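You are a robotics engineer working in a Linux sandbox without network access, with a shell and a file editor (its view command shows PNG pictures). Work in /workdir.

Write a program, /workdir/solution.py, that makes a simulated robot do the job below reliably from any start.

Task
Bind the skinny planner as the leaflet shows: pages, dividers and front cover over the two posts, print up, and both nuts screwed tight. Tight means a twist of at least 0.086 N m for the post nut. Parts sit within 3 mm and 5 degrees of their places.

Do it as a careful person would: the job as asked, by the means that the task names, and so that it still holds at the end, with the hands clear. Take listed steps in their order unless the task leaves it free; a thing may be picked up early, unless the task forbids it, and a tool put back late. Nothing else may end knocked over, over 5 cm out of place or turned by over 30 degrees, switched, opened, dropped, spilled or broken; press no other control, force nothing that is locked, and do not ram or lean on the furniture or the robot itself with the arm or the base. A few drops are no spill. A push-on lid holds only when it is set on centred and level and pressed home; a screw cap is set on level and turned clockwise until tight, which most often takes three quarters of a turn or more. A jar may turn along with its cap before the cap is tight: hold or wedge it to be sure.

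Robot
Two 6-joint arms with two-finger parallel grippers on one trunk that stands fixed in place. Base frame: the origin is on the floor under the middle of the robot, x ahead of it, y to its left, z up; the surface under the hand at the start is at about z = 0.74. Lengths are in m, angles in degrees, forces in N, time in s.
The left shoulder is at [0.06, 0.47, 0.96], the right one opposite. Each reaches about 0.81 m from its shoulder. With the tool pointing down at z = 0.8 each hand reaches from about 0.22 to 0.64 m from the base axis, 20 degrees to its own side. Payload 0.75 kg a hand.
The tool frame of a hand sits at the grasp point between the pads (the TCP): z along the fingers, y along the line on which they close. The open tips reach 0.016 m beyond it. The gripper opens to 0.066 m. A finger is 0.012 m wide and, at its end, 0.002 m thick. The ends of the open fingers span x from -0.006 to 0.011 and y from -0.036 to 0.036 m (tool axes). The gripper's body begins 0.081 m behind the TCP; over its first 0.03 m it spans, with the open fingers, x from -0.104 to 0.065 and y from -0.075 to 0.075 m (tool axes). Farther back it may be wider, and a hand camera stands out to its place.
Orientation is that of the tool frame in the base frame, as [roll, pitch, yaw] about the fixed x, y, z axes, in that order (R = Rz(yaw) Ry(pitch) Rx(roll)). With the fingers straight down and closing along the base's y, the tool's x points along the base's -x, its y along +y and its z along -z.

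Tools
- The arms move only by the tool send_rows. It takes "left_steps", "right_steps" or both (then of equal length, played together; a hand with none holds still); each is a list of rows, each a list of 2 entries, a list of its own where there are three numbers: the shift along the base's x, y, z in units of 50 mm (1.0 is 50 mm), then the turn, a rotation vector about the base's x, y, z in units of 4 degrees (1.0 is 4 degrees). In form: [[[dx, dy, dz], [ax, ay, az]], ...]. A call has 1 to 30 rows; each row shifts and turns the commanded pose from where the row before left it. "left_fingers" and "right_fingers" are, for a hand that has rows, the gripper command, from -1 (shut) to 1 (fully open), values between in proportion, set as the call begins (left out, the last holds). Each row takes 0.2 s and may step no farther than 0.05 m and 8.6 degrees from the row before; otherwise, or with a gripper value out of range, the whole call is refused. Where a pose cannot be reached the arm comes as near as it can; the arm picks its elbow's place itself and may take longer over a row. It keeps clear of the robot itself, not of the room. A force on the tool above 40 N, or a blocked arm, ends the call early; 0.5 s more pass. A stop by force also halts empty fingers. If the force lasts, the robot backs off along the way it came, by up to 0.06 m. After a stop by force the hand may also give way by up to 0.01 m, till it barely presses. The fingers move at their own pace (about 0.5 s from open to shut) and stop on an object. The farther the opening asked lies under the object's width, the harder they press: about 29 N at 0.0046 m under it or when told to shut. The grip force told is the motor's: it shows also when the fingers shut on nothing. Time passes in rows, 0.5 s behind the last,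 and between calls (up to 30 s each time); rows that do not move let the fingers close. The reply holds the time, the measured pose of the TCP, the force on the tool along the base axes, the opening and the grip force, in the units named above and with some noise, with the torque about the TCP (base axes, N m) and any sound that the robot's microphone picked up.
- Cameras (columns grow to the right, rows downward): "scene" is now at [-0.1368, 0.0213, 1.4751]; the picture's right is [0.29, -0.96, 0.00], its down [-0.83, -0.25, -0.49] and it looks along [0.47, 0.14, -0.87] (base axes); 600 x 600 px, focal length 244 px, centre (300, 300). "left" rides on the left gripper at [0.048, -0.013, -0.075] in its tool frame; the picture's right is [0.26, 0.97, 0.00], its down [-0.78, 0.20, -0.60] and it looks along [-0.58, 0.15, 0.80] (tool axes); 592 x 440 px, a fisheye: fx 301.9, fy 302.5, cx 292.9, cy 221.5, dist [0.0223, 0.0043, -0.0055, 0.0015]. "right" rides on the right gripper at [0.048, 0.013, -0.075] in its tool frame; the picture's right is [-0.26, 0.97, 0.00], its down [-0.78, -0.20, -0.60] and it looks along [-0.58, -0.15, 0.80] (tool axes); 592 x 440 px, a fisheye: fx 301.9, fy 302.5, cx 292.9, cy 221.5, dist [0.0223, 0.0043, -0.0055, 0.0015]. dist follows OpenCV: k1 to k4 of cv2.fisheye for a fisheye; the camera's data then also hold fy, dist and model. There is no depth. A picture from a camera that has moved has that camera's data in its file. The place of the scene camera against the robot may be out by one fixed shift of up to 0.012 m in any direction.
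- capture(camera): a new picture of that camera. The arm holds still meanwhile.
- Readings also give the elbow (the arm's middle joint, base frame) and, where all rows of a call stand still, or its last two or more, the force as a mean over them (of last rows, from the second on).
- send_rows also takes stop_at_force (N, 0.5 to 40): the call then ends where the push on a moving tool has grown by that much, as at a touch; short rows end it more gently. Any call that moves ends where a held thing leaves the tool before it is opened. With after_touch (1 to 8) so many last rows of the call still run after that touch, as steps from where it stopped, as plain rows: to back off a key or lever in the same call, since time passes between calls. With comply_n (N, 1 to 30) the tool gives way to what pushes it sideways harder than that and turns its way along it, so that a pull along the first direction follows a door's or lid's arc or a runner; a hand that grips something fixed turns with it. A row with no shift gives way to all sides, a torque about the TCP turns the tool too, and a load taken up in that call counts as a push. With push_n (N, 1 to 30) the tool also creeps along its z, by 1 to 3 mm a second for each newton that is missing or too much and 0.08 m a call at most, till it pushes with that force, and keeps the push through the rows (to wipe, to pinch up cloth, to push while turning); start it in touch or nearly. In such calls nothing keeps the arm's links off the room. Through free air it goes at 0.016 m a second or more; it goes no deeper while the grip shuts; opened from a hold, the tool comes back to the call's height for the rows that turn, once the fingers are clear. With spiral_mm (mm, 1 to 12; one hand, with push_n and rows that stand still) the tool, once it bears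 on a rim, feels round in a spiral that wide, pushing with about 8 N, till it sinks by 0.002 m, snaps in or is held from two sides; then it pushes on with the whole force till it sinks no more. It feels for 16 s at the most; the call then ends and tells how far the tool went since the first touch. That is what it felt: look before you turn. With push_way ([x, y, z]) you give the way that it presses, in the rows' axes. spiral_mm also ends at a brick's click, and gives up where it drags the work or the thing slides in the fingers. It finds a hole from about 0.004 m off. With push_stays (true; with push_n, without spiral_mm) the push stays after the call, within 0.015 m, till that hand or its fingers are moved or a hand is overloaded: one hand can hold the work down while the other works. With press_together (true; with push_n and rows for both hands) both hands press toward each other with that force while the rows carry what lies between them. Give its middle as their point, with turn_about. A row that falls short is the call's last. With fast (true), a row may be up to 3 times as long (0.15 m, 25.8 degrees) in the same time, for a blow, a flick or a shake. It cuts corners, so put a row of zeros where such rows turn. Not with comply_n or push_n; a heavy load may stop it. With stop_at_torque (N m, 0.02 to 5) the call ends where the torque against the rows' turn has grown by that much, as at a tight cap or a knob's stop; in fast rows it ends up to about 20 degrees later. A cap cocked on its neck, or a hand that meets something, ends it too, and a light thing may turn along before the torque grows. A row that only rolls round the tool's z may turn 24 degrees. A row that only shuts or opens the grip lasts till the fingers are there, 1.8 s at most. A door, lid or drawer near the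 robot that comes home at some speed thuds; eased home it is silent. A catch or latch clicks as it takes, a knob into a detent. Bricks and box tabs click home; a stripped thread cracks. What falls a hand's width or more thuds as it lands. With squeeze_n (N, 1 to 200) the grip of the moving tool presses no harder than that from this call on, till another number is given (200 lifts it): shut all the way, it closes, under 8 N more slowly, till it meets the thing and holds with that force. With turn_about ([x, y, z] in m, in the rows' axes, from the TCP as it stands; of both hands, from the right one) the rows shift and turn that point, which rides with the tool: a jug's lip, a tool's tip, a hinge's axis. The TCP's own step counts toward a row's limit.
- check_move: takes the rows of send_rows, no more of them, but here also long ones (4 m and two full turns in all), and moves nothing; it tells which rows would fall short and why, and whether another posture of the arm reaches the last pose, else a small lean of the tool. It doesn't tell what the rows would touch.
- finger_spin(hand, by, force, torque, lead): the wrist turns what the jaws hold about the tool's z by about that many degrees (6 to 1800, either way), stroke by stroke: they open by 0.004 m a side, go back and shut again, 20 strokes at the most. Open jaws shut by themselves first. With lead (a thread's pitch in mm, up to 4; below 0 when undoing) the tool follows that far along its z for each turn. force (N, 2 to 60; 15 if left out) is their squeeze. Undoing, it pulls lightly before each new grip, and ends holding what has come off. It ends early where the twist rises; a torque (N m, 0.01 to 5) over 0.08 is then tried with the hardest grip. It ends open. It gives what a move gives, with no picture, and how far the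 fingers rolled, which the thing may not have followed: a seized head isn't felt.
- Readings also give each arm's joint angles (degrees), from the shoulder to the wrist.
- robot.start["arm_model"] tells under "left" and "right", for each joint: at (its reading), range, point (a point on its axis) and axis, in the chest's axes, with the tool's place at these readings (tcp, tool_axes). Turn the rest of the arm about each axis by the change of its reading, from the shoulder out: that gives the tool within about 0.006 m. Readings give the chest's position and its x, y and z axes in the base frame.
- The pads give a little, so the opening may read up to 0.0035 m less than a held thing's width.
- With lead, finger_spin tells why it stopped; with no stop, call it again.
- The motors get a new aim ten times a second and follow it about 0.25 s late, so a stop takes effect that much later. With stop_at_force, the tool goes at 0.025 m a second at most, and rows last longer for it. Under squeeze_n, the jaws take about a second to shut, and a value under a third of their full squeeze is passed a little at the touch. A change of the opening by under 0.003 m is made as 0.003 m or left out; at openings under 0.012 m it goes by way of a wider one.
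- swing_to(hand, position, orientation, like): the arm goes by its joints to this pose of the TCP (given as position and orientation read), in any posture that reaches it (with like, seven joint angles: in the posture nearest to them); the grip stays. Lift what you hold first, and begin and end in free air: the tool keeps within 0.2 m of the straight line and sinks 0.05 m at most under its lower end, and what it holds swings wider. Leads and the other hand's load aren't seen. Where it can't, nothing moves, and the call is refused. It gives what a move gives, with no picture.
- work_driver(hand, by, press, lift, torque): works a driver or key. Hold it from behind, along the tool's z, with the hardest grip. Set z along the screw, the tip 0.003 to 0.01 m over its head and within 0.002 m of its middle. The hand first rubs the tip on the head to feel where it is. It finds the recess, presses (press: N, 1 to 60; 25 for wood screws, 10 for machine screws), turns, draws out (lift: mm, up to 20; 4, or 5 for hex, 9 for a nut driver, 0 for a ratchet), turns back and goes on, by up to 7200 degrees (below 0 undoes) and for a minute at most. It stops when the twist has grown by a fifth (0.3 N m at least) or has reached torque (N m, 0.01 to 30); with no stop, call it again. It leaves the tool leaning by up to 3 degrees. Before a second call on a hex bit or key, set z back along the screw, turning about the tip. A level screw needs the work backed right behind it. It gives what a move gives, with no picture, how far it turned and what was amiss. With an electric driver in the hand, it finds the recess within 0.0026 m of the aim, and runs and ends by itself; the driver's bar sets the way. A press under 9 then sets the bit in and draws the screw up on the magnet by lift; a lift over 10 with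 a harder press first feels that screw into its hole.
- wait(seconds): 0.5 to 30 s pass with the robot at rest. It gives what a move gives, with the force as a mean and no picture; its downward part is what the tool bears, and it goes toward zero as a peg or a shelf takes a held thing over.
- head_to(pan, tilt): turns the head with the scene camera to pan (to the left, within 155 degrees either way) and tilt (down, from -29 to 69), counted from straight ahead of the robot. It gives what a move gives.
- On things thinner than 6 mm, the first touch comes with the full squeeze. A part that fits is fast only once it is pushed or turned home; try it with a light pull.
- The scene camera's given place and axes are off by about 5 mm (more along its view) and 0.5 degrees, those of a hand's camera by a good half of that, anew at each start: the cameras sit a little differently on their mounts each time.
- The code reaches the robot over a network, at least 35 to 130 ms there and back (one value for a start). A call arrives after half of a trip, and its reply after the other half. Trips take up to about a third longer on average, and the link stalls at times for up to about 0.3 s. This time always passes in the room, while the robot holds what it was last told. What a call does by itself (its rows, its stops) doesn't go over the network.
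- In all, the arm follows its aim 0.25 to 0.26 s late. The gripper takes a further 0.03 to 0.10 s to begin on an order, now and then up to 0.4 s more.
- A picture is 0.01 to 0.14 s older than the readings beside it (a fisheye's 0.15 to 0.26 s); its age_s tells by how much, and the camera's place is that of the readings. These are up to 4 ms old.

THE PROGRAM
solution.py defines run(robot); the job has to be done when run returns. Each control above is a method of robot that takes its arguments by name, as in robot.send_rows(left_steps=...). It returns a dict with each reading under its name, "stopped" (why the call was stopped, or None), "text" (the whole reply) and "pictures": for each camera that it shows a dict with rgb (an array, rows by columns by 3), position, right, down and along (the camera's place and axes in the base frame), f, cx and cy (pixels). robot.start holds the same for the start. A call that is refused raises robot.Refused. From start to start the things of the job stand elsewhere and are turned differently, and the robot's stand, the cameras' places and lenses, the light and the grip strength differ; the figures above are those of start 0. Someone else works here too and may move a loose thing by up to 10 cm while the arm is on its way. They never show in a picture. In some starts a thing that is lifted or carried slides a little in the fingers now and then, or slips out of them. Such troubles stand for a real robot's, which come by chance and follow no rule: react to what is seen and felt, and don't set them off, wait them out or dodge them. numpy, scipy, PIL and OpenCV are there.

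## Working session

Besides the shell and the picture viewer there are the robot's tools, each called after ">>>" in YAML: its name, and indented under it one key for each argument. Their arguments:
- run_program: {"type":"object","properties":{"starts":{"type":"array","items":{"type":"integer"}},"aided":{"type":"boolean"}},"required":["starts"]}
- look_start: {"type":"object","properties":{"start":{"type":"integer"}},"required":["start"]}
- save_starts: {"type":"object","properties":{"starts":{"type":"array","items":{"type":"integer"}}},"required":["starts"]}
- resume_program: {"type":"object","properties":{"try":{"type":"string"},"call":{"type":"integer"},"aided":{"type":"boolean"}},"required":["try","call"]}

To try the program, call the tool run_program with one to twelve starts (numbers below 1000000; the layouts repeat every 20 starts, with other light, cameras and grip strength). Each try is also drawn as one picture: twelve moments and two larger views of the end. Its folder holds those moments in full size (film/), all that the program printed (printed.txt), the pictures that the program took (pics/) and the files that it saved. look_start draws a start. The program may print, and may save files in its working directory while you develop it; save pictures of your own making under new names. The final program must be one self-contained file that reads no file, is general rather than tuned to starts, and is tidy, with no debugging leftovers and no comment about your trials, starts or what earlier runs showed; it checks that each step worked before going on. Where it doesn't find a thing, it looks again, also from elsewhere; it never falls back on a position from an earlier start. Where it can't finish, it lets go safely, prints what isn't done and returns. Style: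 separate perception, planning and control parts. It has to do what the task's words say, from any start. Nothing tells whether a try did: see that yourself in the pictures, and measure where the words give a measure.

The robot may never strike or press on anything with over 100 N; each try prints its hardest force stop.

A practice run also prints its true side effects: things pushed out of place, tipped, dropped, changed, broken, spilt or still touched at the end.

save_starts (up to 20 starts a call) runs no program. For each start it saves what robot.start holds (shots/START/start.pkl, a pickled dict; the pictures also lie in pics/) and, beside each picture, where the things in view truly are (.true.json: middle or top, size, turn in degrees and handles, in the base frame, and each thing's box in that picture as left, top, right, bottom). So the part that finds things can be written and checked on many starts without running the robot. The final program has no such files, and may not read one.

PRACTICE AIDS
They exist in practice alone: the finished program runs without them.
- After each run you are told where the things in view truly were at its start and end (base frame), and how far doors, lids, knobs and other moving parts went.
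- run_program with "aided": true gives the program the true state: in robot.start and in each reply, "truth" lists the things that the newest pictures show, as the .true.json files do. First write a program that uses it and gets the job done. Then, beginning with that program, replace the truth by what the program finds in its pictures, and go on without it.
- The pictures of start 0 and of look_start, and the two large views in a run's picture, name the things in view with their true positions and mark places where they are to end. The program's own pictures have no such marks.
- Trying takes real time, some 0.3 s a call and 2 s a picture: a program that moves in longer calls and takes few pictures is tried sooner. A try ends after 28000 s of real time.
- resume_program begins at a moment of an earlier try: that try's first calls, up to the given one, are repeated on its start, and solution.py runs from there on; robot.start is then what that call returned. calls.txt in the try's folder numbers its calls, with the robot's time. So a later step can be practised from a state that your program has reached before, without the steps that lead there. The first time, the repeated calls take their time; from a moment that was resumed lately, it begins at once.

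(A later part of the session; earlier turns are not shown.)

```bash
cd /workdir && cat src/e_sight.py src/f_model.py src/g_plan.py
```

```text
WORK_AREA = (0.12, 0.62, -0.45, 0.85)
FARTHEST_X = 0.56
SHEET_SPREAD = [5 * MM] * 3 + [2 * DEG] * 3
SHEET_REACHES = (12, 8, 5, 3, 2, 2)
SURE, PLAUSIBLE = 0.8, 0.55


def area_round(place, reach):
    x, y = place[:2, 3]
    return x - reach, x + reach, y - reach, y + reach


def seen_at_height(picture, place, z):
    """The pose slid along its line of sight to the height z."""
    sight = (place - picture.pose)[:3, 3]
    return shift(*sight * (z - place[2, 3]) / sight[2]) @ place


def has_colour(picture, part, place):
    """Whether both long margins of a plain sheet are nearer its colour than any other sheet's."""
    if part.colour == BLACK:
        return True
    palette = contrast_features([sheet.colour for sheet in LEAFLET_ORDER])
    for y in (-22 * MM, 22 * MM):
        pixels = picture.pixels_of(carry(place, [[(x, y, 0) for x in np.linspace(-50, 50, 21) * MM]]))
        colours = picture.sample(pixels)[picture.shows(pixels)]
        if len(colours) > 3:
            distances = np.linalg.norm((palette - contrast_features(np.median(colours, 0))) * [0.5, 1, 1], axis=1)
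            if LEAFLET_ORDER[distances.argmin()] is not part:
                return False
    return True


def sheet_candidates(picture, part, z, area, pitch, count):
    """Likely poses of a sheet, each as it lies and turned end for end."""
    yaws = np.arange(0, 360 if part.colour == BLACK else 180, 10) * DEG
    places = search(picture, part, z, area, pitch, yaws, count)
    return [[place, place @ HALF_TURN] for place in places if has_colour(picture, part, place)]


def spot_sheets(picture, part, z, area, enough):
    """Where a picture taken from afar shows the sheet, likeliest first."""
    spread = [8 * MM, 8 * MM, 5 * MM, 1 * DEG, 1 * DEG, 5 * DEG]
    fits = [best_fit(picture, part.edges, pair, spread, (5, 3, 2, 2))
            for pair in sheet_candidates(picture, part, z, area, 3 * MM, 4)]
    places = []
    for fit in sorted(fits, key=lambda fit: -fit.support):
        place = levelled(seen_at_height(picture, fit.place, z))
        if fit.support > enough and place[0, 3] < FARTHEST_X and all(apart(place, p) > 20 * MM for p in places):
            places.append(place)
    return places


def sight_sheet(picture, part, guess):
    """Measures a sheet that lies near the guess in a close picture, level or leaning; or None."""
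    def measured(places, spread=SHEET_SPREAD):
        return best_fit(picture, part.edges, places, spread, SHEET_REACHES)

    fits = [measured([guess, guess @ HALF_TURN])]
    if fits[0].support < SURE or not has_colour(picture, part, fits[0].place):
        pairs = sheet_candidates(picture, part, guess[2, 3], area_round(guess, 0.17), 2.5 * MM, 3)
        fits += [measured(pair) for pair in pairs]
        if pairs and max(fit.support for fit in fits) < SURE:
            leans = [tipped(x * DEG, y * DEG) for x, y in ((0, 0), (15, 0), (-15, 0), (0, 9), (0, -9))]
            eye = picture.pose[:3, 3]
            fits.append(measured([shift(*(eye - place[:3, 3]) * nearer) @ place @ lean
                                  for place in pairs[0] for lean in leans for nearer in (-0.1, 0, 0.1)],
                                 [6 * MM] * 3 + [6 * DEG] * 3))
    fits = [fit for fit in fits if fit.support > PLAUSIBLE and has_colour(picture, part, fit.place)]
    if not fits:
        return None
    place = max(fits, key=lambda fit: fit.support).place
    return measured([place, place @ HALF_TURN])


def sight_held(picture, part, guess):
    """Measures a part in the fingers, where it may have slid since it was at the guess; or None."""
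    if part is NUT:
        slides = [shift(z=z * MM) for z in (-2, -4, -6)]
        spread, reaches, enough = [1 * MM, 1 * MM, 0.5 * MM, 1e-3, 1e-3, 1e-4], (6, 4, 3, 2, 2), 0.3
    else:
        slides = [shift(x * MM, 0, z * MM) @ tipped(0, lean * DEG)
                  for x in (-7, 0, 7) for z in (0, -6) for lean in (-7, 0, 7)]
        spread, reaches, enough = [3 * MM] * 3 + [3 * DEG] * 3, SHEET_REACHES, PLAUSIBLE
    fit = fit_edges(picture, part.edges, guess, spread, reaches)
    if fit.support < SURE:
        slid = best_fit(picture, part.edges, [guess @ slide for slide in slides], spread, reaches)
        fit = slid if slid.support > fit.support + 0.05 else fit
    return fit if fit.support > enough else None


def sight_posts(picture, top, posts):
    """Measures posts that stand in the holes of the top sheet; the fit is level with their ends."""
    eye = carry(inverse(top), picture.pose[:3, 3])
    edges = np.vstack([post_edges(post, eye) for post in posts])
    starts = [top @ shift(x * MM, y * MM) for x, y in ((0, 0), (0.6, 0), (-0.6, 0), (0, 0.6), (0, -0.6))]
    spread = [1 * MM, 1 * MM, 0.05 * MM, 1e-4, 1e-4, 1 * DEG if len(posts) > 1 else 1e-4]
    return best_fit(picture, edges, starts, spread, (3, 2, 2))


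def nut_candidates(picture, z, area, pitch, count):
    """Level poses of rings that are yellower than what lies round them on all sides, best first."""
    image, shown = top_view(picture, z, area, pitch)
    image = np.maximum(image, 0) + 10
    brass = np.log(image[..., 0] / image[..., 2])
    x, y = np.meshgrid(*[np.arange(-int(14 * MM / pitch), int(14 * MM / pitch) + 1) * pitch / MM] * 2)
    radius, sector = np.hypot(x, y), np.floor(np.arctan2(y, x) / (45 * DEG)) % 8
    contrasts = []
    for k in range(8):
        ring, outside = ((sector == k) & (low < radius) & (radius < high) for low, high in ((3, 7), (9, 14)))
        contrasts.append(under(brass, (ring / ring.sum() - outside / outside.sum()).astype(np.float32)))
    scores = np.sort(contrasts, 0)[:4].mean(0) * cv2.erode(shown.astype(np.uint8), (radius < 5).astype(np.uint8))
    return [flat_pose(x, y, z, 0) for row, column, x, y in peaks(scores, area, pitch, 15 * MM, count)
            if scores[row, column] > 0.25]


def spot_nuts(picture, z, area):
    """Where a picture taken from afar shows nuts, likeliest first."""
    return [place for place in nut_candidates(picture, z, area, 1.2 * MM, 6) if place[0, 3] < FARTHEST_X]


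def sight_nuts(picture, guess, reach):
    """Measures the upright nuts within `reach` of the guess in a close picture, nearest first."""
    edges, z = np.vstack([NUT.edges, NUT_BORE]), guess[2, 3]
    fits = [best_fit(picture, edges, [seen_at_height(picture, place, z + rise * MM) for rise in (0, -7, 7)],
                     [3 * MM] * 3 + [1e-3, 1e-3, 1e-4], (6, 4, 3, 2, 2))
            for place in nut_candidates(picture, z, area_round(guess, reach + 15 * MM), 0.6 * MM, 5)]
    places = [flat_pose(*fit.place[:3, 3], yaw_of(guess)) for fit in fits if fit.support > PLAUSIBLE]
    return sorted(places, key=lambda place: apart(place, guess))


def spot_tray(picture, sheets):
    """The tray in whose slots some of these sheets lie; or None."""
    places = [at_height(sheet @ inverse(slot), TRAY_RIM_Z) for sheet in sheets for slot in TRAY_SLOTS]
    fit = best_fit(picture, TRAY_EDGES, places, [5 * MM, 5 * MM, 1 * MM, 0.3 * DEG, 0.3 * DEG, 3 * DEG], (8, 5, 3, 2))
    return levelled(fit.place, TRAY_RIM_Z) if fit.support > PLAUSIBLE else None
# ======================================================================================
# Planning: the arm's geometry
# ======================================================================================

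class Chain:
    """An arm's six joints as the robot reads them, in the base frame."""

    def __init__(self, model, chest):
        self.real = real = [k for k, (low, high) in enumerate(model["range"]) if high > low]
        self.rest = np.radians(model["at"])[real]
        self.limits = np.radians(model["range"])[real]
        self.axes = unit(np.array(model["axis"])[real]) @ chest[:3, :3].T
        self.points = carry(chest, np.array(model["point"])[real])
        self.tool = chest @ pose(nearest_rotation(np.array(model["tool_axes"]).T), model["tcp"])
        shoulder, elbow, wrist = self.points[[1, 2, 4]]
        self.shoulder = shift(*shoulder)
        self.span = np.linalg.norm(elbow - shoulder) + np.linalg.norm(wrist - elbow)
        self.wrist = carry(inverse(self.tool), wrist)

    def forward(self, angles):
        """The tool's pose, and how it shifts and turns with each joint."""
        link, axes, points = np.eye(4), [], []
        for axis, point, rotation in zip(self.axes, self.points, turn(self.axes * (angles - self.rest)[:, None])):
            axes.append(link[:3, :3] @ axis)
            points.append(carry(link, point))
            link = link @ pose(rotation, point - rotation @ point)
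        tool = link @ self.tool
        return tool, np.hstack([np.cross(axes, tool[:3, 3] - points), axes]).T


def solve_angles(forward, goal, near):
    """Joint angles close to `near` that bring the tool to the goal, and whether they do."""
    angles = np.array(near, float)
    for _ in range(30):
        tool, slope = forward(angles)
        miss = difference(goal, tool)
        if np.abs(miss).max() < 1e-6:
            break
        step = np.linalg.solve(slope.T @ slope + 1e-6 * np.eye(6), slope.T @ miss)
        angles += step * min(1, 0.3 / np.abs(step).max())
    return angles, np.abs(miss).max() < 1e-4


@dataclass
class Landmark:
    """A level thing that stood still while it was seen, once or more, as (angles, fit)."""
    place: np.ndarray
    height: float
    sightings: list = field(default_factory=list)


class ArmModel:
    """Where a hand and its camera truly are, learnt from the landmarks that the camera sees.

    The unknowns are each joint's offset, how far it sags under its lever, and the camera's mount.
    """
    SPREAD = np.r_[np.array([0.3, 1.5, 1.5, 3, 3, 5]) * DEG, [1.5 * DEG] * 6, [1 * MM] * 3, [0.25 * DEG] * 3]
    POSTURE = np.array([32, 92, 0, 55]) * DEG
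    SIGHTING_SPREAD = np.array([0.2 * MM, 0.2 * MM, 0.3 * MM, 0.3 * DEG, 0.2 * DEG, 0.1 * DEG])
    HEIGHT_SPREAD = 0.5 * MM

    def __init__(self, chain, mount):
        self.chain = chain
        self.mount = mount
        self.errors = np.zeros(len(self.SPREAD))
        self.landmarks = []

    def levers(self, angles):
        return self.chain.forward(angles)[1][2]

    def forward(self, angles):
        return self.chain.forward(angles + self.errors[:6] + self.errors[6:12] * self.levers(angles))

    def tool(self, angles):
        return self.forward(angles)[0]

    def camera_in_tool(self):
        return self.mount @ nudge(self.errors[12:])

    def camera(self, angles):
        return self.tool(angles) @ self.camera_in_tool()

    def reach(self, goal):
        """The elbow-up joint angles for a true pose of the tool, or None."""
        chain = self.chain
        if np.linalg.norm(carry(goal, chain.wrist) - chain.shoulder[:3, 3]) > chain.span:
            return None
        bearings = [np.arctan2(*(place - chain.shoulder)[1::-1, 3]) for place in (goal, chain.tool)]
        seed = np.r_[chain.rest[0] + chain.axes[0, 2] * wrapped(bearings[0] - bearings[1]), self.POSTURE, 0]
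        tool, slope = self.forward(seed)
        seed[5] = slope[5, 5] * wrapped(yaw_of(goal) - yaw_of(tool))
        angles, reached = solve_angles(self.forward, goal, seed)
        angles = wrapped(angles)
        return angles if reached and self.leeway(angles) > 0 else None

    def leeway(self, angles):
        """How far the tightest joint is from its stop, a straight elbow or a straight wrist."""
        low, high = self.chain.limits.T
        return min((angles - low).min(), (high - angles).min(), (angles[2] - 16 * DEG) / 2, angles[4] - 4 * DEG)

    def learn(self, landmark, angles, fit):
        """Adds a sighting, then adjusts the arm's errors and the landmarks' places together."""
        if not landmark.sightings:
            self.landmarks.append(landmark)
        landmark.sightings.append((angles, fit))
        for _ in range(3):
            self.adjust()

    def forget(self, landmark):
        self.landmarks = [other for other in self.landmarks if other is not landmark]
        self.errors[:] = 0
        for _ in range(5):
            self.adjust()

    def worst_miss(self, landmark):
        misses = [self.sighting_miss(landmark.place, *sighting)[0] for sighting in landmark.sightings]
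        return np.linalg.norm(np.array(misses)[:, :3], axis=1).max()

    def adjust(self):
        count = len(self.errors)
        size = count + 4 * len(self.landmarks)
        normal, pull = np.zeros((size, size)), np.zeros(size)
        normal[:count, :count] = np.diag(self.SPREAD ** -2.0)
        pull[:count] = -self.errors / self.SPREAD ** 2
        for first, landmark in zip(range(count, size, 4), self.landmarks):
            normal[first + 2, first + 2] += self.HEIGHT_SPREAD ** -2
            pull[first + 2] += (landmark.height - landmark.place[2, 3]) / self.HEIGHT_SPREAD ** 2
            unknowns = np.r_[:count, first:first + 4]
            for angles, fit in landmark.sightings:
                miss, slope = self.sighting_miss(landmark.place, angles, fit)
                weight = np.linalg.inv(np.linalg.inv(fit.information + np.eye(6))
                                       + np.diag(self.SIGHTING_SPREAD ** 2))
                weight /= 1 + (miss @ weight @ miss) / 30 * (len(self.landmarks) > 1)
                normal[np.ix_(unknowns, unknowns)] += slope.T @ weight @ slope
                pull[unknowns] -= slope.T @ weight @ miss
        step = np.linalg.solve(normal, pull)
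        self.errors += step[:count]
        for change, landmark in zip(step[count:].reshape(-1, 4), self.landmarks):
            landmark.place = flat_pose(*(np.r_[landmark.place[:3, 3], yaw_of(landmark.place)] + change))

    def sighting_miss(self, place, angles, fit):
        """How far a landmark lies from where it was seen, and how that changes with each unknown."""
        tool, joints = self.forward(angles)
        camera = tool @ self.camera_in_tool()
        back = place[:3, :3].T

        def felt_at_landmark(motions, centre):
            shifts = motions[:3] + np.cross(motions[3:].T, place[:3, 3] - centre).T
            return np.vstack([back @ shifts, back @ motions[3:]])

        joints = felt_at_landmark(joints, tool[:3, 3])
        mount = felt_at_landmark(np.kron(np.eye(2), camera[:3, :3]), camera[:3, 3])
        own = felt_at_landmark(np.eye(6)[:, [0, 1, 2, 5]], place[:3, 3])
        slope = np.hstack([-joints, -joints * self.levers(angles), -mount, own])
        return as_vector(inverse(camera @ fit.in_camera) @ place), slope


def straight_path(model, start, end, pace):
    """Joint angles that take the tool along a straight line, by at most `pace` or 7 degrees a step."""
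    ends = [model.tool(angles)[:3, 3] for angles in (start, end)]
    count = int(max(np.linalg.norm(ends[1] - ends[0]) / pace, np.abs(end - start).max() / (7 * DEG))) + 1
    while True:
        path = []
        for share in np.arange(1, count + 1) / count:
            between = start + share * (end - start)
            goal = pose(model.tool(between)[:3, :3], ends[0] + share * (ends[1] - ends[0]))
            angles, reached = solve_angles(model.forward, goal, between)
            path.append(angles if reached and model.leeway(angles) > 0 else between)
        tools = [model.tool(angles) for angles in [start, *path]]
        if count > 90 or all(np.linalg.norm(difference(b, a)[3:]) < 6.5 * DEG for a, b in zip(tools, tools[1:])):
            return path
        count += 1 + count // 5
# ======================================================================================
# Planning: what lies where, and the ways to move it
# ======================================================================================

class Bench:
    """What is known to be on the table. The planner goes by the place of its top sheet."""

    def __init__(self):
        self.places = {part: [] for part in [BACK_COVER, *LEAFLET_ORDER, NUT]}
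        self.trays = []
        self.bound = [BACK_COVER]

    @property
    def top(self):
        return self.bound[-1]

    @property
    def planner(self):
        return self.places[self.top][0]

    @property
    def stack_z(self):
        return TABLE_Z + sum(part.thickness for part in self.bound)

    def usual_height(self, part):
        if part is self.top:
            return self.stack_z
        return (TRAY_FLOOR_Z if part is NUT else RAIL_Z) + part.thickness

    def bind(self, part, place):
        self.places[self.top] = []
        self.bound.append(part)
        self.places[part] = [levelled(place, self.stack_z)]

    def posts(self):
        return [at_height(top @ shift(*post), POST_TOP_Z) for top in self.places[self.top] for post in POSTS]

    def is_on_sheet(self, place):
        return any((np.abs(carry(inverse(sheet), place[:3, 3])[:2]) < [72 * MM, 32 * MM]).all()
                   for part, sheets in self.places.items() if part is not NUT for sheet in sheets)

    def solids(self):
        """Everything on the table as boxes: the pose of the top face, its length and its width."""
        for tray, (x, y, length, width, z) in product(self.trays, TRAY_BOXES):
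            yield at_height(tray @ shift(x * MM, y * MM), z), length * MM, width * MM
        for part, places in self.places.items():
            for place in places:
                yield place, part.length, part.width
        for post in self.posts():
            yield post, 2 * HOLE_RADIUS, 2 * HOLE_RADIUS

    def ground(self, points, margin=0.0):
        """The height of the highest thing within `margin` of each point."""
        heights = np.full(len(points), TABLE_Z)
        for face, length, width in self.solids():
            tops = face[2, 3] - (points[:, :2] - face[:2, 3]) @ face[:2, 2] / face[2, 2]
            local = (np.c_[points[:, :2], tops] - face[:3, 3]) @ face[:3, :2]
            inside = (np.abs(local) < np.array([length, width]) / 2 + margin).all(1)
            heights[inside] = np.maximum(heights, tops)[inside]
        return heights

    def headroom(self, tool, part):
        """How far the fingertips stay above the ground while they close on a part or leave it."""
        openings = np.linspace(part.width, opening_for(part), 3)
        tips = carry(tool, np.vstack([finger_ends(opening) for opening in openings]))
        return (tips[:, 2] - self.ground(tips, 3 * MM)).min()

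    def landing(self, part, place):
        """A level pose on the highest thing under the part."""
        points = NUT.underside(place) if part is NUT else carry(place, part.footprint)
        return levelled(place, self.ground(points).max() + part.thickness)

    def resting_pose(self, part, place):
        """How the part would lie if it were put down there; None where it wouldn't lie still and clear."""
        place = levelled(place)
        points = NUT.underside(place) if part is NUT else carry(place, part.footprint)
        for others, clearance in ((self.places[NUT], 25 * MM), (self.places[self.top], 80 * MM)):
            if any(np.linalg.norm(points[:, :2] - other[:2, 3], axis=1).min() < clearance for other in others):
                return None
        heights = self.ground(points)
        if part is NUT:
            is_flat = self.ground(points, 8 * MM).max() - heights.min() < 1 * MM
            return at_height(place, heights.max() + NUT.thickness) if is_flat else None
        terms = np.c_[np.ones(len(points)), part.footprint[:, :2]]
        planes = np.array([linprog([1, x * MM, y * MM], -terms, -heights, bounds=(None, None)).x
                           for x, y in ((8, 0), (-8, 8), (-8, -8))])
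        z, slope_x, slope_y = planes.mean(0)
        if np.ptp(terms @ planes.T, axis=1).max() > 1.5 * MM or np.hypot(slope_x, slope_y) > 0.22:
            return None
        return at_height(place, z) @ tipped(slope_y, -slope_x) @ shift(z=part.thickness)

    def relay_spots(self, part):
        """Places at the trays' near corners where a part can wait for its next grip."""
        if part is NUT:
            spots = [shift(x * MM, y * MM) for x, y in product((-80, -110), (-185, -100, -70, 70, 100, 185))]
        else:
            along = [shift(-72 * MM, y * MM) for y in (-86, -74, 74, 86)]
            across = [flat_pose(-90 * MM, y * MM, 0, np.pi / 2) for y in (-114, -100, 100, 114)]
            spots = [spot @ end for spot, end in product(TRAY_SLOTS + along + across, (np.eye(4), HALF_TURN))]
        spots = [self.resting_pose(part, tray @ spot) for tray, spot in product(self.trays, spots)]
        return [spot for spot in spots if spot is not None]


TRAVEL_Z = 0.812
NEAREST_FINGER_X = 0.212
LEANS = np.arange(-30, 31, 7.5) * DEG
RELAY_COST = 2.5


def lifted(tool):
    """The pose above, at which the hand and its load pass over everything."""
    return at_height(tool, max(tool[2, 3], TRAVEL_Z + 40 * MM * np.sin(tilt_of(tool @ DOWN))))


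def opening_for(part):
    return min(part.width + 20 * MM, FULL_OPENING)


def full_depth(part):
    """How far the fingertips should reach below a part's top."""
    return (8 if part in (NUT, LEAFLET_ORDER[-1]) else 10) * MM


def grip_at(part, hold, depth):
    """The tool's pose in the part's frame."""
    middle = part.thickness / 2
    return shift(z=-middle) @ hold @ shift(z=TIP_DEPTH + middle - depth) @ DOWN


def free_depth(bench, part, place, hold):
    """The depth of grip that the ground round the part leaves room for."""
    headroom = bench.headroom(place @ grip_at(part, hold, full_depth(part)), part)
    return full_depth(part) + min(0, headroom - 0.5 * MM)


def holds(part, leans):
    """The ways to hold a part, each with its cost: upright and by the middle is best."""
    slides, ends = ([0], [np.eye(4)]) if part is NUT else ((0, -20, 20), (np.eye(4), HALF_TURN))
    return [(abs(lean) / (10 * DEG) + abs(slide) / 10, shift(slide * MM) @ end @ tipped(0, lean))
            for lean, slide, end in product(leans, slides, ends)]


def stances(part, place):
    """The poses that a part at this place may be taken to have: a nut is round."""
    if part is not NUT:
        return [place]
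    return [flat_pose(*place[:3, 3], yaw) for yaw in np.arange(0, 360, 30) * DEG]


def strain(model, tool):
    """How awkward a low pose of the tool and the pose above it are; infinite if they won't do."""
    too_near = carry(tool, finger_ends(FULL_OPENING))[:, 0].min() < NEAREST_FINGER_X
    leans_out = carry(tool, HAND_BODY)[:, 0].max() > tool[0, 3] + 135 * MM
    low = None if too_near or leans_out else model.reach(tool)
    high = None if low is None else model.reach(lifted(tool))
    if high is None or abs(high[5] - low[5]) > np.pi:
        return np.inf
    leeway = min(model.leeway(low), model.leeway(high)) / DEG
    return max(0, 10 / leeway - 1) + 0.1 * abs(low[5]) if leeway > 2 else np.inf


@dataclass
class Leg:
    """One arm's way of taking a part from one place to another."""
    cost: float
    arm: object
    hold: np.ndarray
    start: np.ndarray
    end: np.ndarray
    is_last: bool = False


def plan_legs(bench, arm, part, place, ends, leans, enough):
    """The cheapest few ways for an arm to take the part from its place to one of the ends."""
    legs = []
    for cost, hold in sorted(holds(part, leans), key=lambda option: option[0]):
        if len(legs) >= enough and cost > legs[enough - 1].cost:
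            break
        grip = grip_at(part, hold, full_depth(part))
        starts = [(strain(arm.model, start @ grip), start) for start in stances(part, place)]
        starts = [(effort, start) for effort, start in starts if effort < np.inf]
        if not starts:
            continue
        end_effort, end = min(((strain(arm.model, end @ grip), end) for end in ends), key=lambda pair: pair[0])
        for effort, start in starts if end_effort < np.inf else []:
            depth = free_depth(bench, part, start, hold)
            if depth > 1 * MM:
                shallowness = (full_depth(part) - depth) / (2 * MM)
                legs.append(Leg(cost + effort + end_effort + shallowness, arm, hold, start, end))
        legs.sort(key=lambda leg: leg.cost)
    return legs[:enough]


def plan_route(bench, builder, arms, part, place, goal):
    """Yields first legs of the part's way to its goal, best first: straight there or by a relay."""
    def last_legs(start, enough):
        return plan_legs(bench, builder, part, start, [goal], [0] if part is NUT else LEANS, enough)

    legs = last_legs(place, 4)
    for leg in legs:
        leg.is_last = True
    yield from (leg for leg in legs if leg.cost < RELAY_COST)
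    legs = [leg for leg in legs if leg.cost >= RELAY_COST]
    for spot in bench.relay_spots(part):
        for onward, arm in product(last_legs(spot, 1), arms):
            for leg in plan_legs(bench, arm, part, place, stances(part, spot), LEANS, 3 if part is NUT else 1):
                leg.cost += RELAY_COST + onward.cost
                legs.append(leg)
    yield from sorted(legs, key=lambda leg: leg.cost)


def nut_goal(model, post):
    """The nut's pose on top of a post, turned so that the wrist has a whole stroke before it."""
    for yaw in (0, np.pi):
        place = flat_pose(*post[:2, 3], POST_TOP_Z + NUT.thickness, yaw)
        angles = model.reach(place @ DOWN)
        if angles is not None:
            return place @ flat_pose(0, 0, 0, 133 * DEG - angles[5])
    return place
```

```bash
cd /workdir && cat src/h_arm.py src/i_find.py
```

```text
# ======================================================================================
# Control: one arm
# ======================================================================================

class Setback(Exception):
    """A step didn't work out as planned."""


class Arm:
    """Moves one hand to true poses and takes pictures with its camera.

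    A joint trails its aim by its friction, so each aim leads the wanted angle by that much.
    """
    FRICTION = np.array([0.3, 0.8, 0.55, 0.3, 0.35, 0.45]) * DEG
    RUN_UP = np.array([1.5, 1.5, 1.5, 1.5, -1.5, 1.5]) * DEG
    STIFFNESS = np.array([200.0, 200, 200, 40, 40, 40])
    SHOULDER, WRIST = np.eye(6)[[1, 5]]

    def __init__(self, robot, hand):
        self.robot, self.hand = robot, hand
        start = robot.start
        chest = pose(nearest_rotation(np.array(start["chest axes"]).T), start["chest position"])
        self.chain = Chain(start["arm_model"][hand], chest)
        self.read(start)
        self.aim = solve_angles(self.chain.forward, pose(DOWN[:3, :3], start[hand + "_position"]), self.angles)[0]
        self.grip(FULL_OPENING)
        self.bias = self.aim - self.angles
        self.told_mount = inverse(self.chain.forward(self.angles)[0]) @ self.capture().pose
        self.model = ArmModel(self.chain, self.told_mount)
        self.mounts = []

    @property
    def tool(self):
        return self.model.tool(self.angles)

    def read(self, reply):
        reading = pose(Rotation.from_euler("xyz", reply[self.hand + "_orientation"], degrees=True).as_matrix(),
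                       reply[self.hand + "_position"])
        joints = np.radians(reply[self.hand + "_joint angles"])[self.chain.real]
        self.angles = solve_angles(self.chain.forward, reading, joints)[0]
        self.opening = reply[self.hand + "_grip_width"]
        self.reply = reply

    def holds(self, part):
        return abs(self.opening - part.width + 1 * MM) < 3 * MM

    def capture(self):
        return Picture(self.robot.capture(camera=self.hand)["pictures"][self.hand])

    def look(self, learn_mount=False):
        """A picture taken at rest, with the camera's true pose and the fingers masked."""
        for _ in range(4):
            picture = self.capture()
            reading = picture.pose @ inverse(self.told_mount)
            at_rest = is_near(reading, self.chain.forward(self.angles)[0], 0.35 * MM)
            self.angles = solve_angles(self.chain.forward, reading, self.angles)[0]
            if at_rest:
                break
        mount = fit_mount(picture, reading, self.opening) if learn_mount else None
        if mount is not None:
            self.mounts.append(mount[:3, 3])
            self.model.mount = pose(self.told_mount[:3, :3], np.median(self.mounts, 0))
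        picture.pose = self.model.camera(self.angles)
        hide_fingers(picture, self.model.camera_in_tool(), self.opening)
        return picture

    def rows(self, aims):
        poses = [self.chain.forward(aim)[0] for aim in [self.aim, *aims]]
        steps = [difference(to, start) for start, to in zip(poses, poses[1:])]
        rows = [[(step[:3] / (50 * MM)).tolist(), (step[3:] / (4 * DEG)).tolist()] for step in steps]
        return {self.hand + "_steps": rows}

    def send(self, aims, **options):
        """Plays the joint aims, one to a row; tells whether they ran to their end."""
        for first in range(0, len(aims), 30):
            batch = aims[first:first + 30]
            self.read(self.robot.send_rows(**self.rows(batch), **options))
            self.aim = batch[-1]
            if self.reply["stopped"] or "commanded pose is now" in self.reply["text"]:
                self.aim, self.bias = self.angles.copy(), np.zeros(6)
                return False
        return True

    def follow(self, path, rest=0, trust=1.0):
        """Takes the joints along a path. `trust` is how far the aim is then corrected by the readings."""
        lead = np.clip(self.aim - self.bias - self.angles, -self.FRICTION, self.FRICTION)
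        aims = []
        for start, to in zip([self.angles, *path], path):
            lead = np.clip(lead + 4 * (to - start), -self.FRICTION, self.FRICTION)
            aims.append(to + lead + self.bias)
        if not self.send(aims + aims[-1:] * rest):
            raise Setback(f"the {self.hand} arm fell short ({self.reply['stopped'] or 'out of reach'})")
        self.bias = self.bias + trust * (path[-1] - self.angles)

    def angles_for(self, goal):
        angles = self.model.reach(goal)
        if angles is None:
            raise Setback(f"the {self.hand} arm can't reach {np.round(goal[:3, 3], 3)}")
        return angles

    def move(self, *goals, pace=30 * MM, rest=0, trust=1.0):
        """Goes in straight lines through the goals, by at most `pace` a row."""
        path = [self.angles]
        for goal in goals:
            path += straight_path(self.model, path[-1], self.angles_for(goal), pace)
        self.follow(path[1:], rest, trust)

    def accepts(self, *goals):
        """Whether the robot would let the hand go through the goals."""
        path = [self.angles]
        for goal in goals:
            line = straight_path(self.model, path[-1], self.angles_for(goal), 50 * MM)
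            path += line[::-(len(line) // (30 // len(goals)) + 1)][::-1]
        reply = self.robot.check_move(**self.rows([angles + self.bias for angles in path[1:]]))
        return "every row is in reach" in reply["text"]

    def rise(self, rest=0):
        """Goes straight up to the height for travelling."""
        if lifted(self.tool)[2, 3] > self.tool[2, 3] + 8 * MM:
            above = solve_angles(self.model.forward, lifted(self.tool), self.angles)[0]
            self.follow(straight_path(self.model, self.angles, above, 10 * MM), rest)

    def travel(self, tool):
        """Goes to the pose above the given one and comes to rest there."""
        self.rise()
        self.move(lifted(tool), rest=3)

    def run_up(self, angles, trust):
        """Comes to the angles from above with all joints moving, which lands them most alike."""
        shares = (1, 1, 0.5, 0.25, 0.12, 0.05, 0)
        self.follow([angles - share * self.RUN_UP for share in shares], 3, trust)

    def settle(self, angles, is_there):
        for trust in [0.6] + [0.4] * 11:
            self.run_up(angles, trust)
            if is_there():
                return

    def set_on(self, goal, points):
        """Brings points of the load (in the tool frame) to where the goal has them, and 5 mm deeper.

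        The last stretch is made by the shoulder alone, so that no other joint can slip.
        """
        angles = self.angles_for(goal)
        upward = self.SHOULDER / self.model.forward(angles)[1][2, 1]

        def height():
            return (self.tool - goal)[2, 3]

        def is_there():
            arrival = self.model.tool(self.angles - height() * upward)
            misses = np.linalg.norm((carry(arrival, points) - carry(goal, points))[:, :2], axis=1)
            return misses.max() < 0.5 * MM and height() > 0.7 * MM

        self.move(shift(z=20 * MM) @ goal)
        self.run_up(angles + 7 * MM * upward, 1.0)
        self.settle(angles + 3 * MM * upward, is_there)
        way = (height() + 5 * MM) * upward
        self.follow([self.angles - share * way for share in np.linspace(0.2, 1, 5)], 2, 0.0)

    def pressing(self, force):
        """What to add to the aim so that the soft joints press the tool down with a force."""
        return -force * self.chain.forward(self.angles)[1][2] / self.STIFFNESS

    def fingers(self, opening):
        return {self.hand + "_fingers": float(np.clip(2 * opening / FULL_OPENING - 1, -1, 1))}

    def grip(self, opening, **options):
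        self.send([self.aim] * 3, **self.fingers(opening), **options)
# ======================================================================================
# Control: finding things with both arms
# ======================================================================================

class Crew:
    """The two arms, of which one works while the other is parked, and what they have seen."""
    OVERVIEW_Z = 1.02
    CALIBRATION_VIEWS = [(0, 0, 0.84, 0), (0.02, 0.03, 0.812, 70), (0.02, -0.03, 0.812, -70), (0.03, 0, 0.812, 0)]

    def __init__(self, robot):
        self.robot = robot
        self.arms = [Arm(robot, hand) for hand in ("left", "right")]
        self.at_work = list(self.arms)
        self.arm = None
        self.bench = Bench()

    def park(self, but=None):
        for arm in [arm for arm in self.at_work if arm is not but]:
            arm.travel(flat_pose(0.27, 0.85 * arm.chain.shoulder[1, 3], 0.97, 0) @ DOWN)
            self.at_work.remove(arm)

    def use(self, arm):
        self.park(but=arm)
        self.arm, self.at_work = arm, [arm]
        return arm

    def look_from_above(self, x, y, z):
        """A picture by the nearer arm with its hand above that point; None if that's out of reach."""
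        view = flat_pose(max(x, 0.26), y, z, 0) @ DOWN
        arm = min(self.arms, key=lambda arm: apart(view, arm.chain.shoulder))
        if strain(arm.model, view) == np.inf or not self.use(arm).accepts(lifted(arm.tool), view):
            return None
        arm.travel(view)
        return arm.look(learn_mount=not arm.model.landmarks)

    def overview(self, centre):
        return self.look_from_above(centre[0, 3] - 0.085, centre[1, 3], self.OVERVIEW_Z)

    def spot(self, picture, part, area, enough=PLAUSIBLE):
        z = self.bench.usual_height(part)
        if part is NUT:
            return [place for place in spot_nuts(picture, z, area) if not self.bench.is_on_sheet(place)]
        return spot_sheets(picture, part, z, area, enough)

    def survey(self, centre):
        """Notes the sheets, the tray and the nuts that lie round a place."""
        picture, bench, area = self.overview(centre), self.bench, area_round(centre, 0.24)
        if picture is None:
            return
        for part in LEAFLET_ORDER:
            bench.places[part] = bench.places[part] or self.spot(picture, part, area, SURE)[:1]
        sheets = [place for part in LEAFLET_ORDER for place in bench.places[part] if apart(place, centre) < 0.2]
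        tray = spot_tray(picture, sheets)
        if tray is not None:
            bench.trays = [other for other in bench.trays if apart(other, tray) > 0.2] + [tray]
        nuts = bench.places[NUT]
        nuts += [place for place in self.spot(picture, NUT, area) if all(apart(place, nut) > 0.03 for nut in nuts)][:1]

    def whereabouts(self, part):
        """Yields places where the part may be: the known ones, then what ever new overviews show."""
        known = self.bench.places[part]
        while known:
            yield known.pop(0)
        self.park()
        scene = Picture(self.robot.capture(camera="scene")["pictures"]["scene"])
        sweep = [shift(x, y) for x, y in product((0.34, 0.46), (0.25, 0.0, 0.5, -0.25, 0.7))]
        for centre in self.spot(scene, part, WORK_AREA)[:2] + sweep:
            picture = self.overview(centre)
            if picture is not None:
                yield from self.spot(picture, part, area_round(centre, 0.2))[:2]

    def measure(self, picture, part, guess):
        """The pose of a part near the guess in a close picture; or None.

        A sheet that lies level where it should is a landmark for the arm as well.
        """
        bench, arm = self.bench, self.arm
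        if part is NUT:
            for place in sight_nuts(picture, guess, 0.11):
                if all(apart(place, post) > 10 * MM for post in bench.posts()):
                    z = bench.ground(place[None, :3, 3])[0] + NUT.thickness
                    return seen_at_height(picture, place, z) if abs(z - place[2, 3]) < 5 * MM else place
            return None
        fit, z = sight_sheet(picture, part, guess), bench.usual_height(part)
        if fit is None:
            return None
        if not arm.model.landmarks or tilt_of(fit.place) > 1.5 * DEG or abs(fit.place[2, 3] - z) > 3 * MM:
            return fit.place
        landmark = Landmark(levelled(fit.place, z), z)
        arm.model.learn(landmark, arm.angles, fit)
        picture.pose = arm.model.camera(arm.angles)
        return landmark.place

    def inspect(self, part, guess):
        picture = self.look_from_above(guess[0, 3] + 0.01, guess[1, 3], 0.84)
        return None if picture is None else self.measure(picture, part, guess)

    def find(self, part):
        for guess in self.whereabouts(part):
            place = self.inspect(part, guess)
            if place is not None:
                self.bench.places[part] = [levelled(place, self.bench.usual_height(part))]
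                return self.bench.places[part][0]
        raise Setback(f"the {part.name} can't be found")

    def calibrate(self, part):
        """Learns the errors of the arm next to a sheet from several views of it, and gives that arm."""
        place = self.find(part)
        arm, landmark = self.arm, Landmark(place, place[2, 3])
        for x, y, z, yaw in self.CALIBRATION_VIEWS:
            view = at_height(shift(x, y) @ flat_pose(*landmark.place[:3, 3], yaw * DEG), z) @ DOWN
            if strain(arm.model, view) < np.inf and arm.accepts(view):
                arm.travel(view)
                fit = sight_sheet(arm.look(learn_mount=True), part, landmark.place)
                if fit is not None:
                    arm.model.learn(landmark, arm.angles, fit)
        self.bench.places[part] = [landmark.place]
        if len(landmark.sightings) < 2 or arm.model.worst_miss(landmark) > 1.5 * MM:
            arm.model.forget(landmark)
            raise Setback(f"the views of the {part.name} don't agree")
        return arm
```

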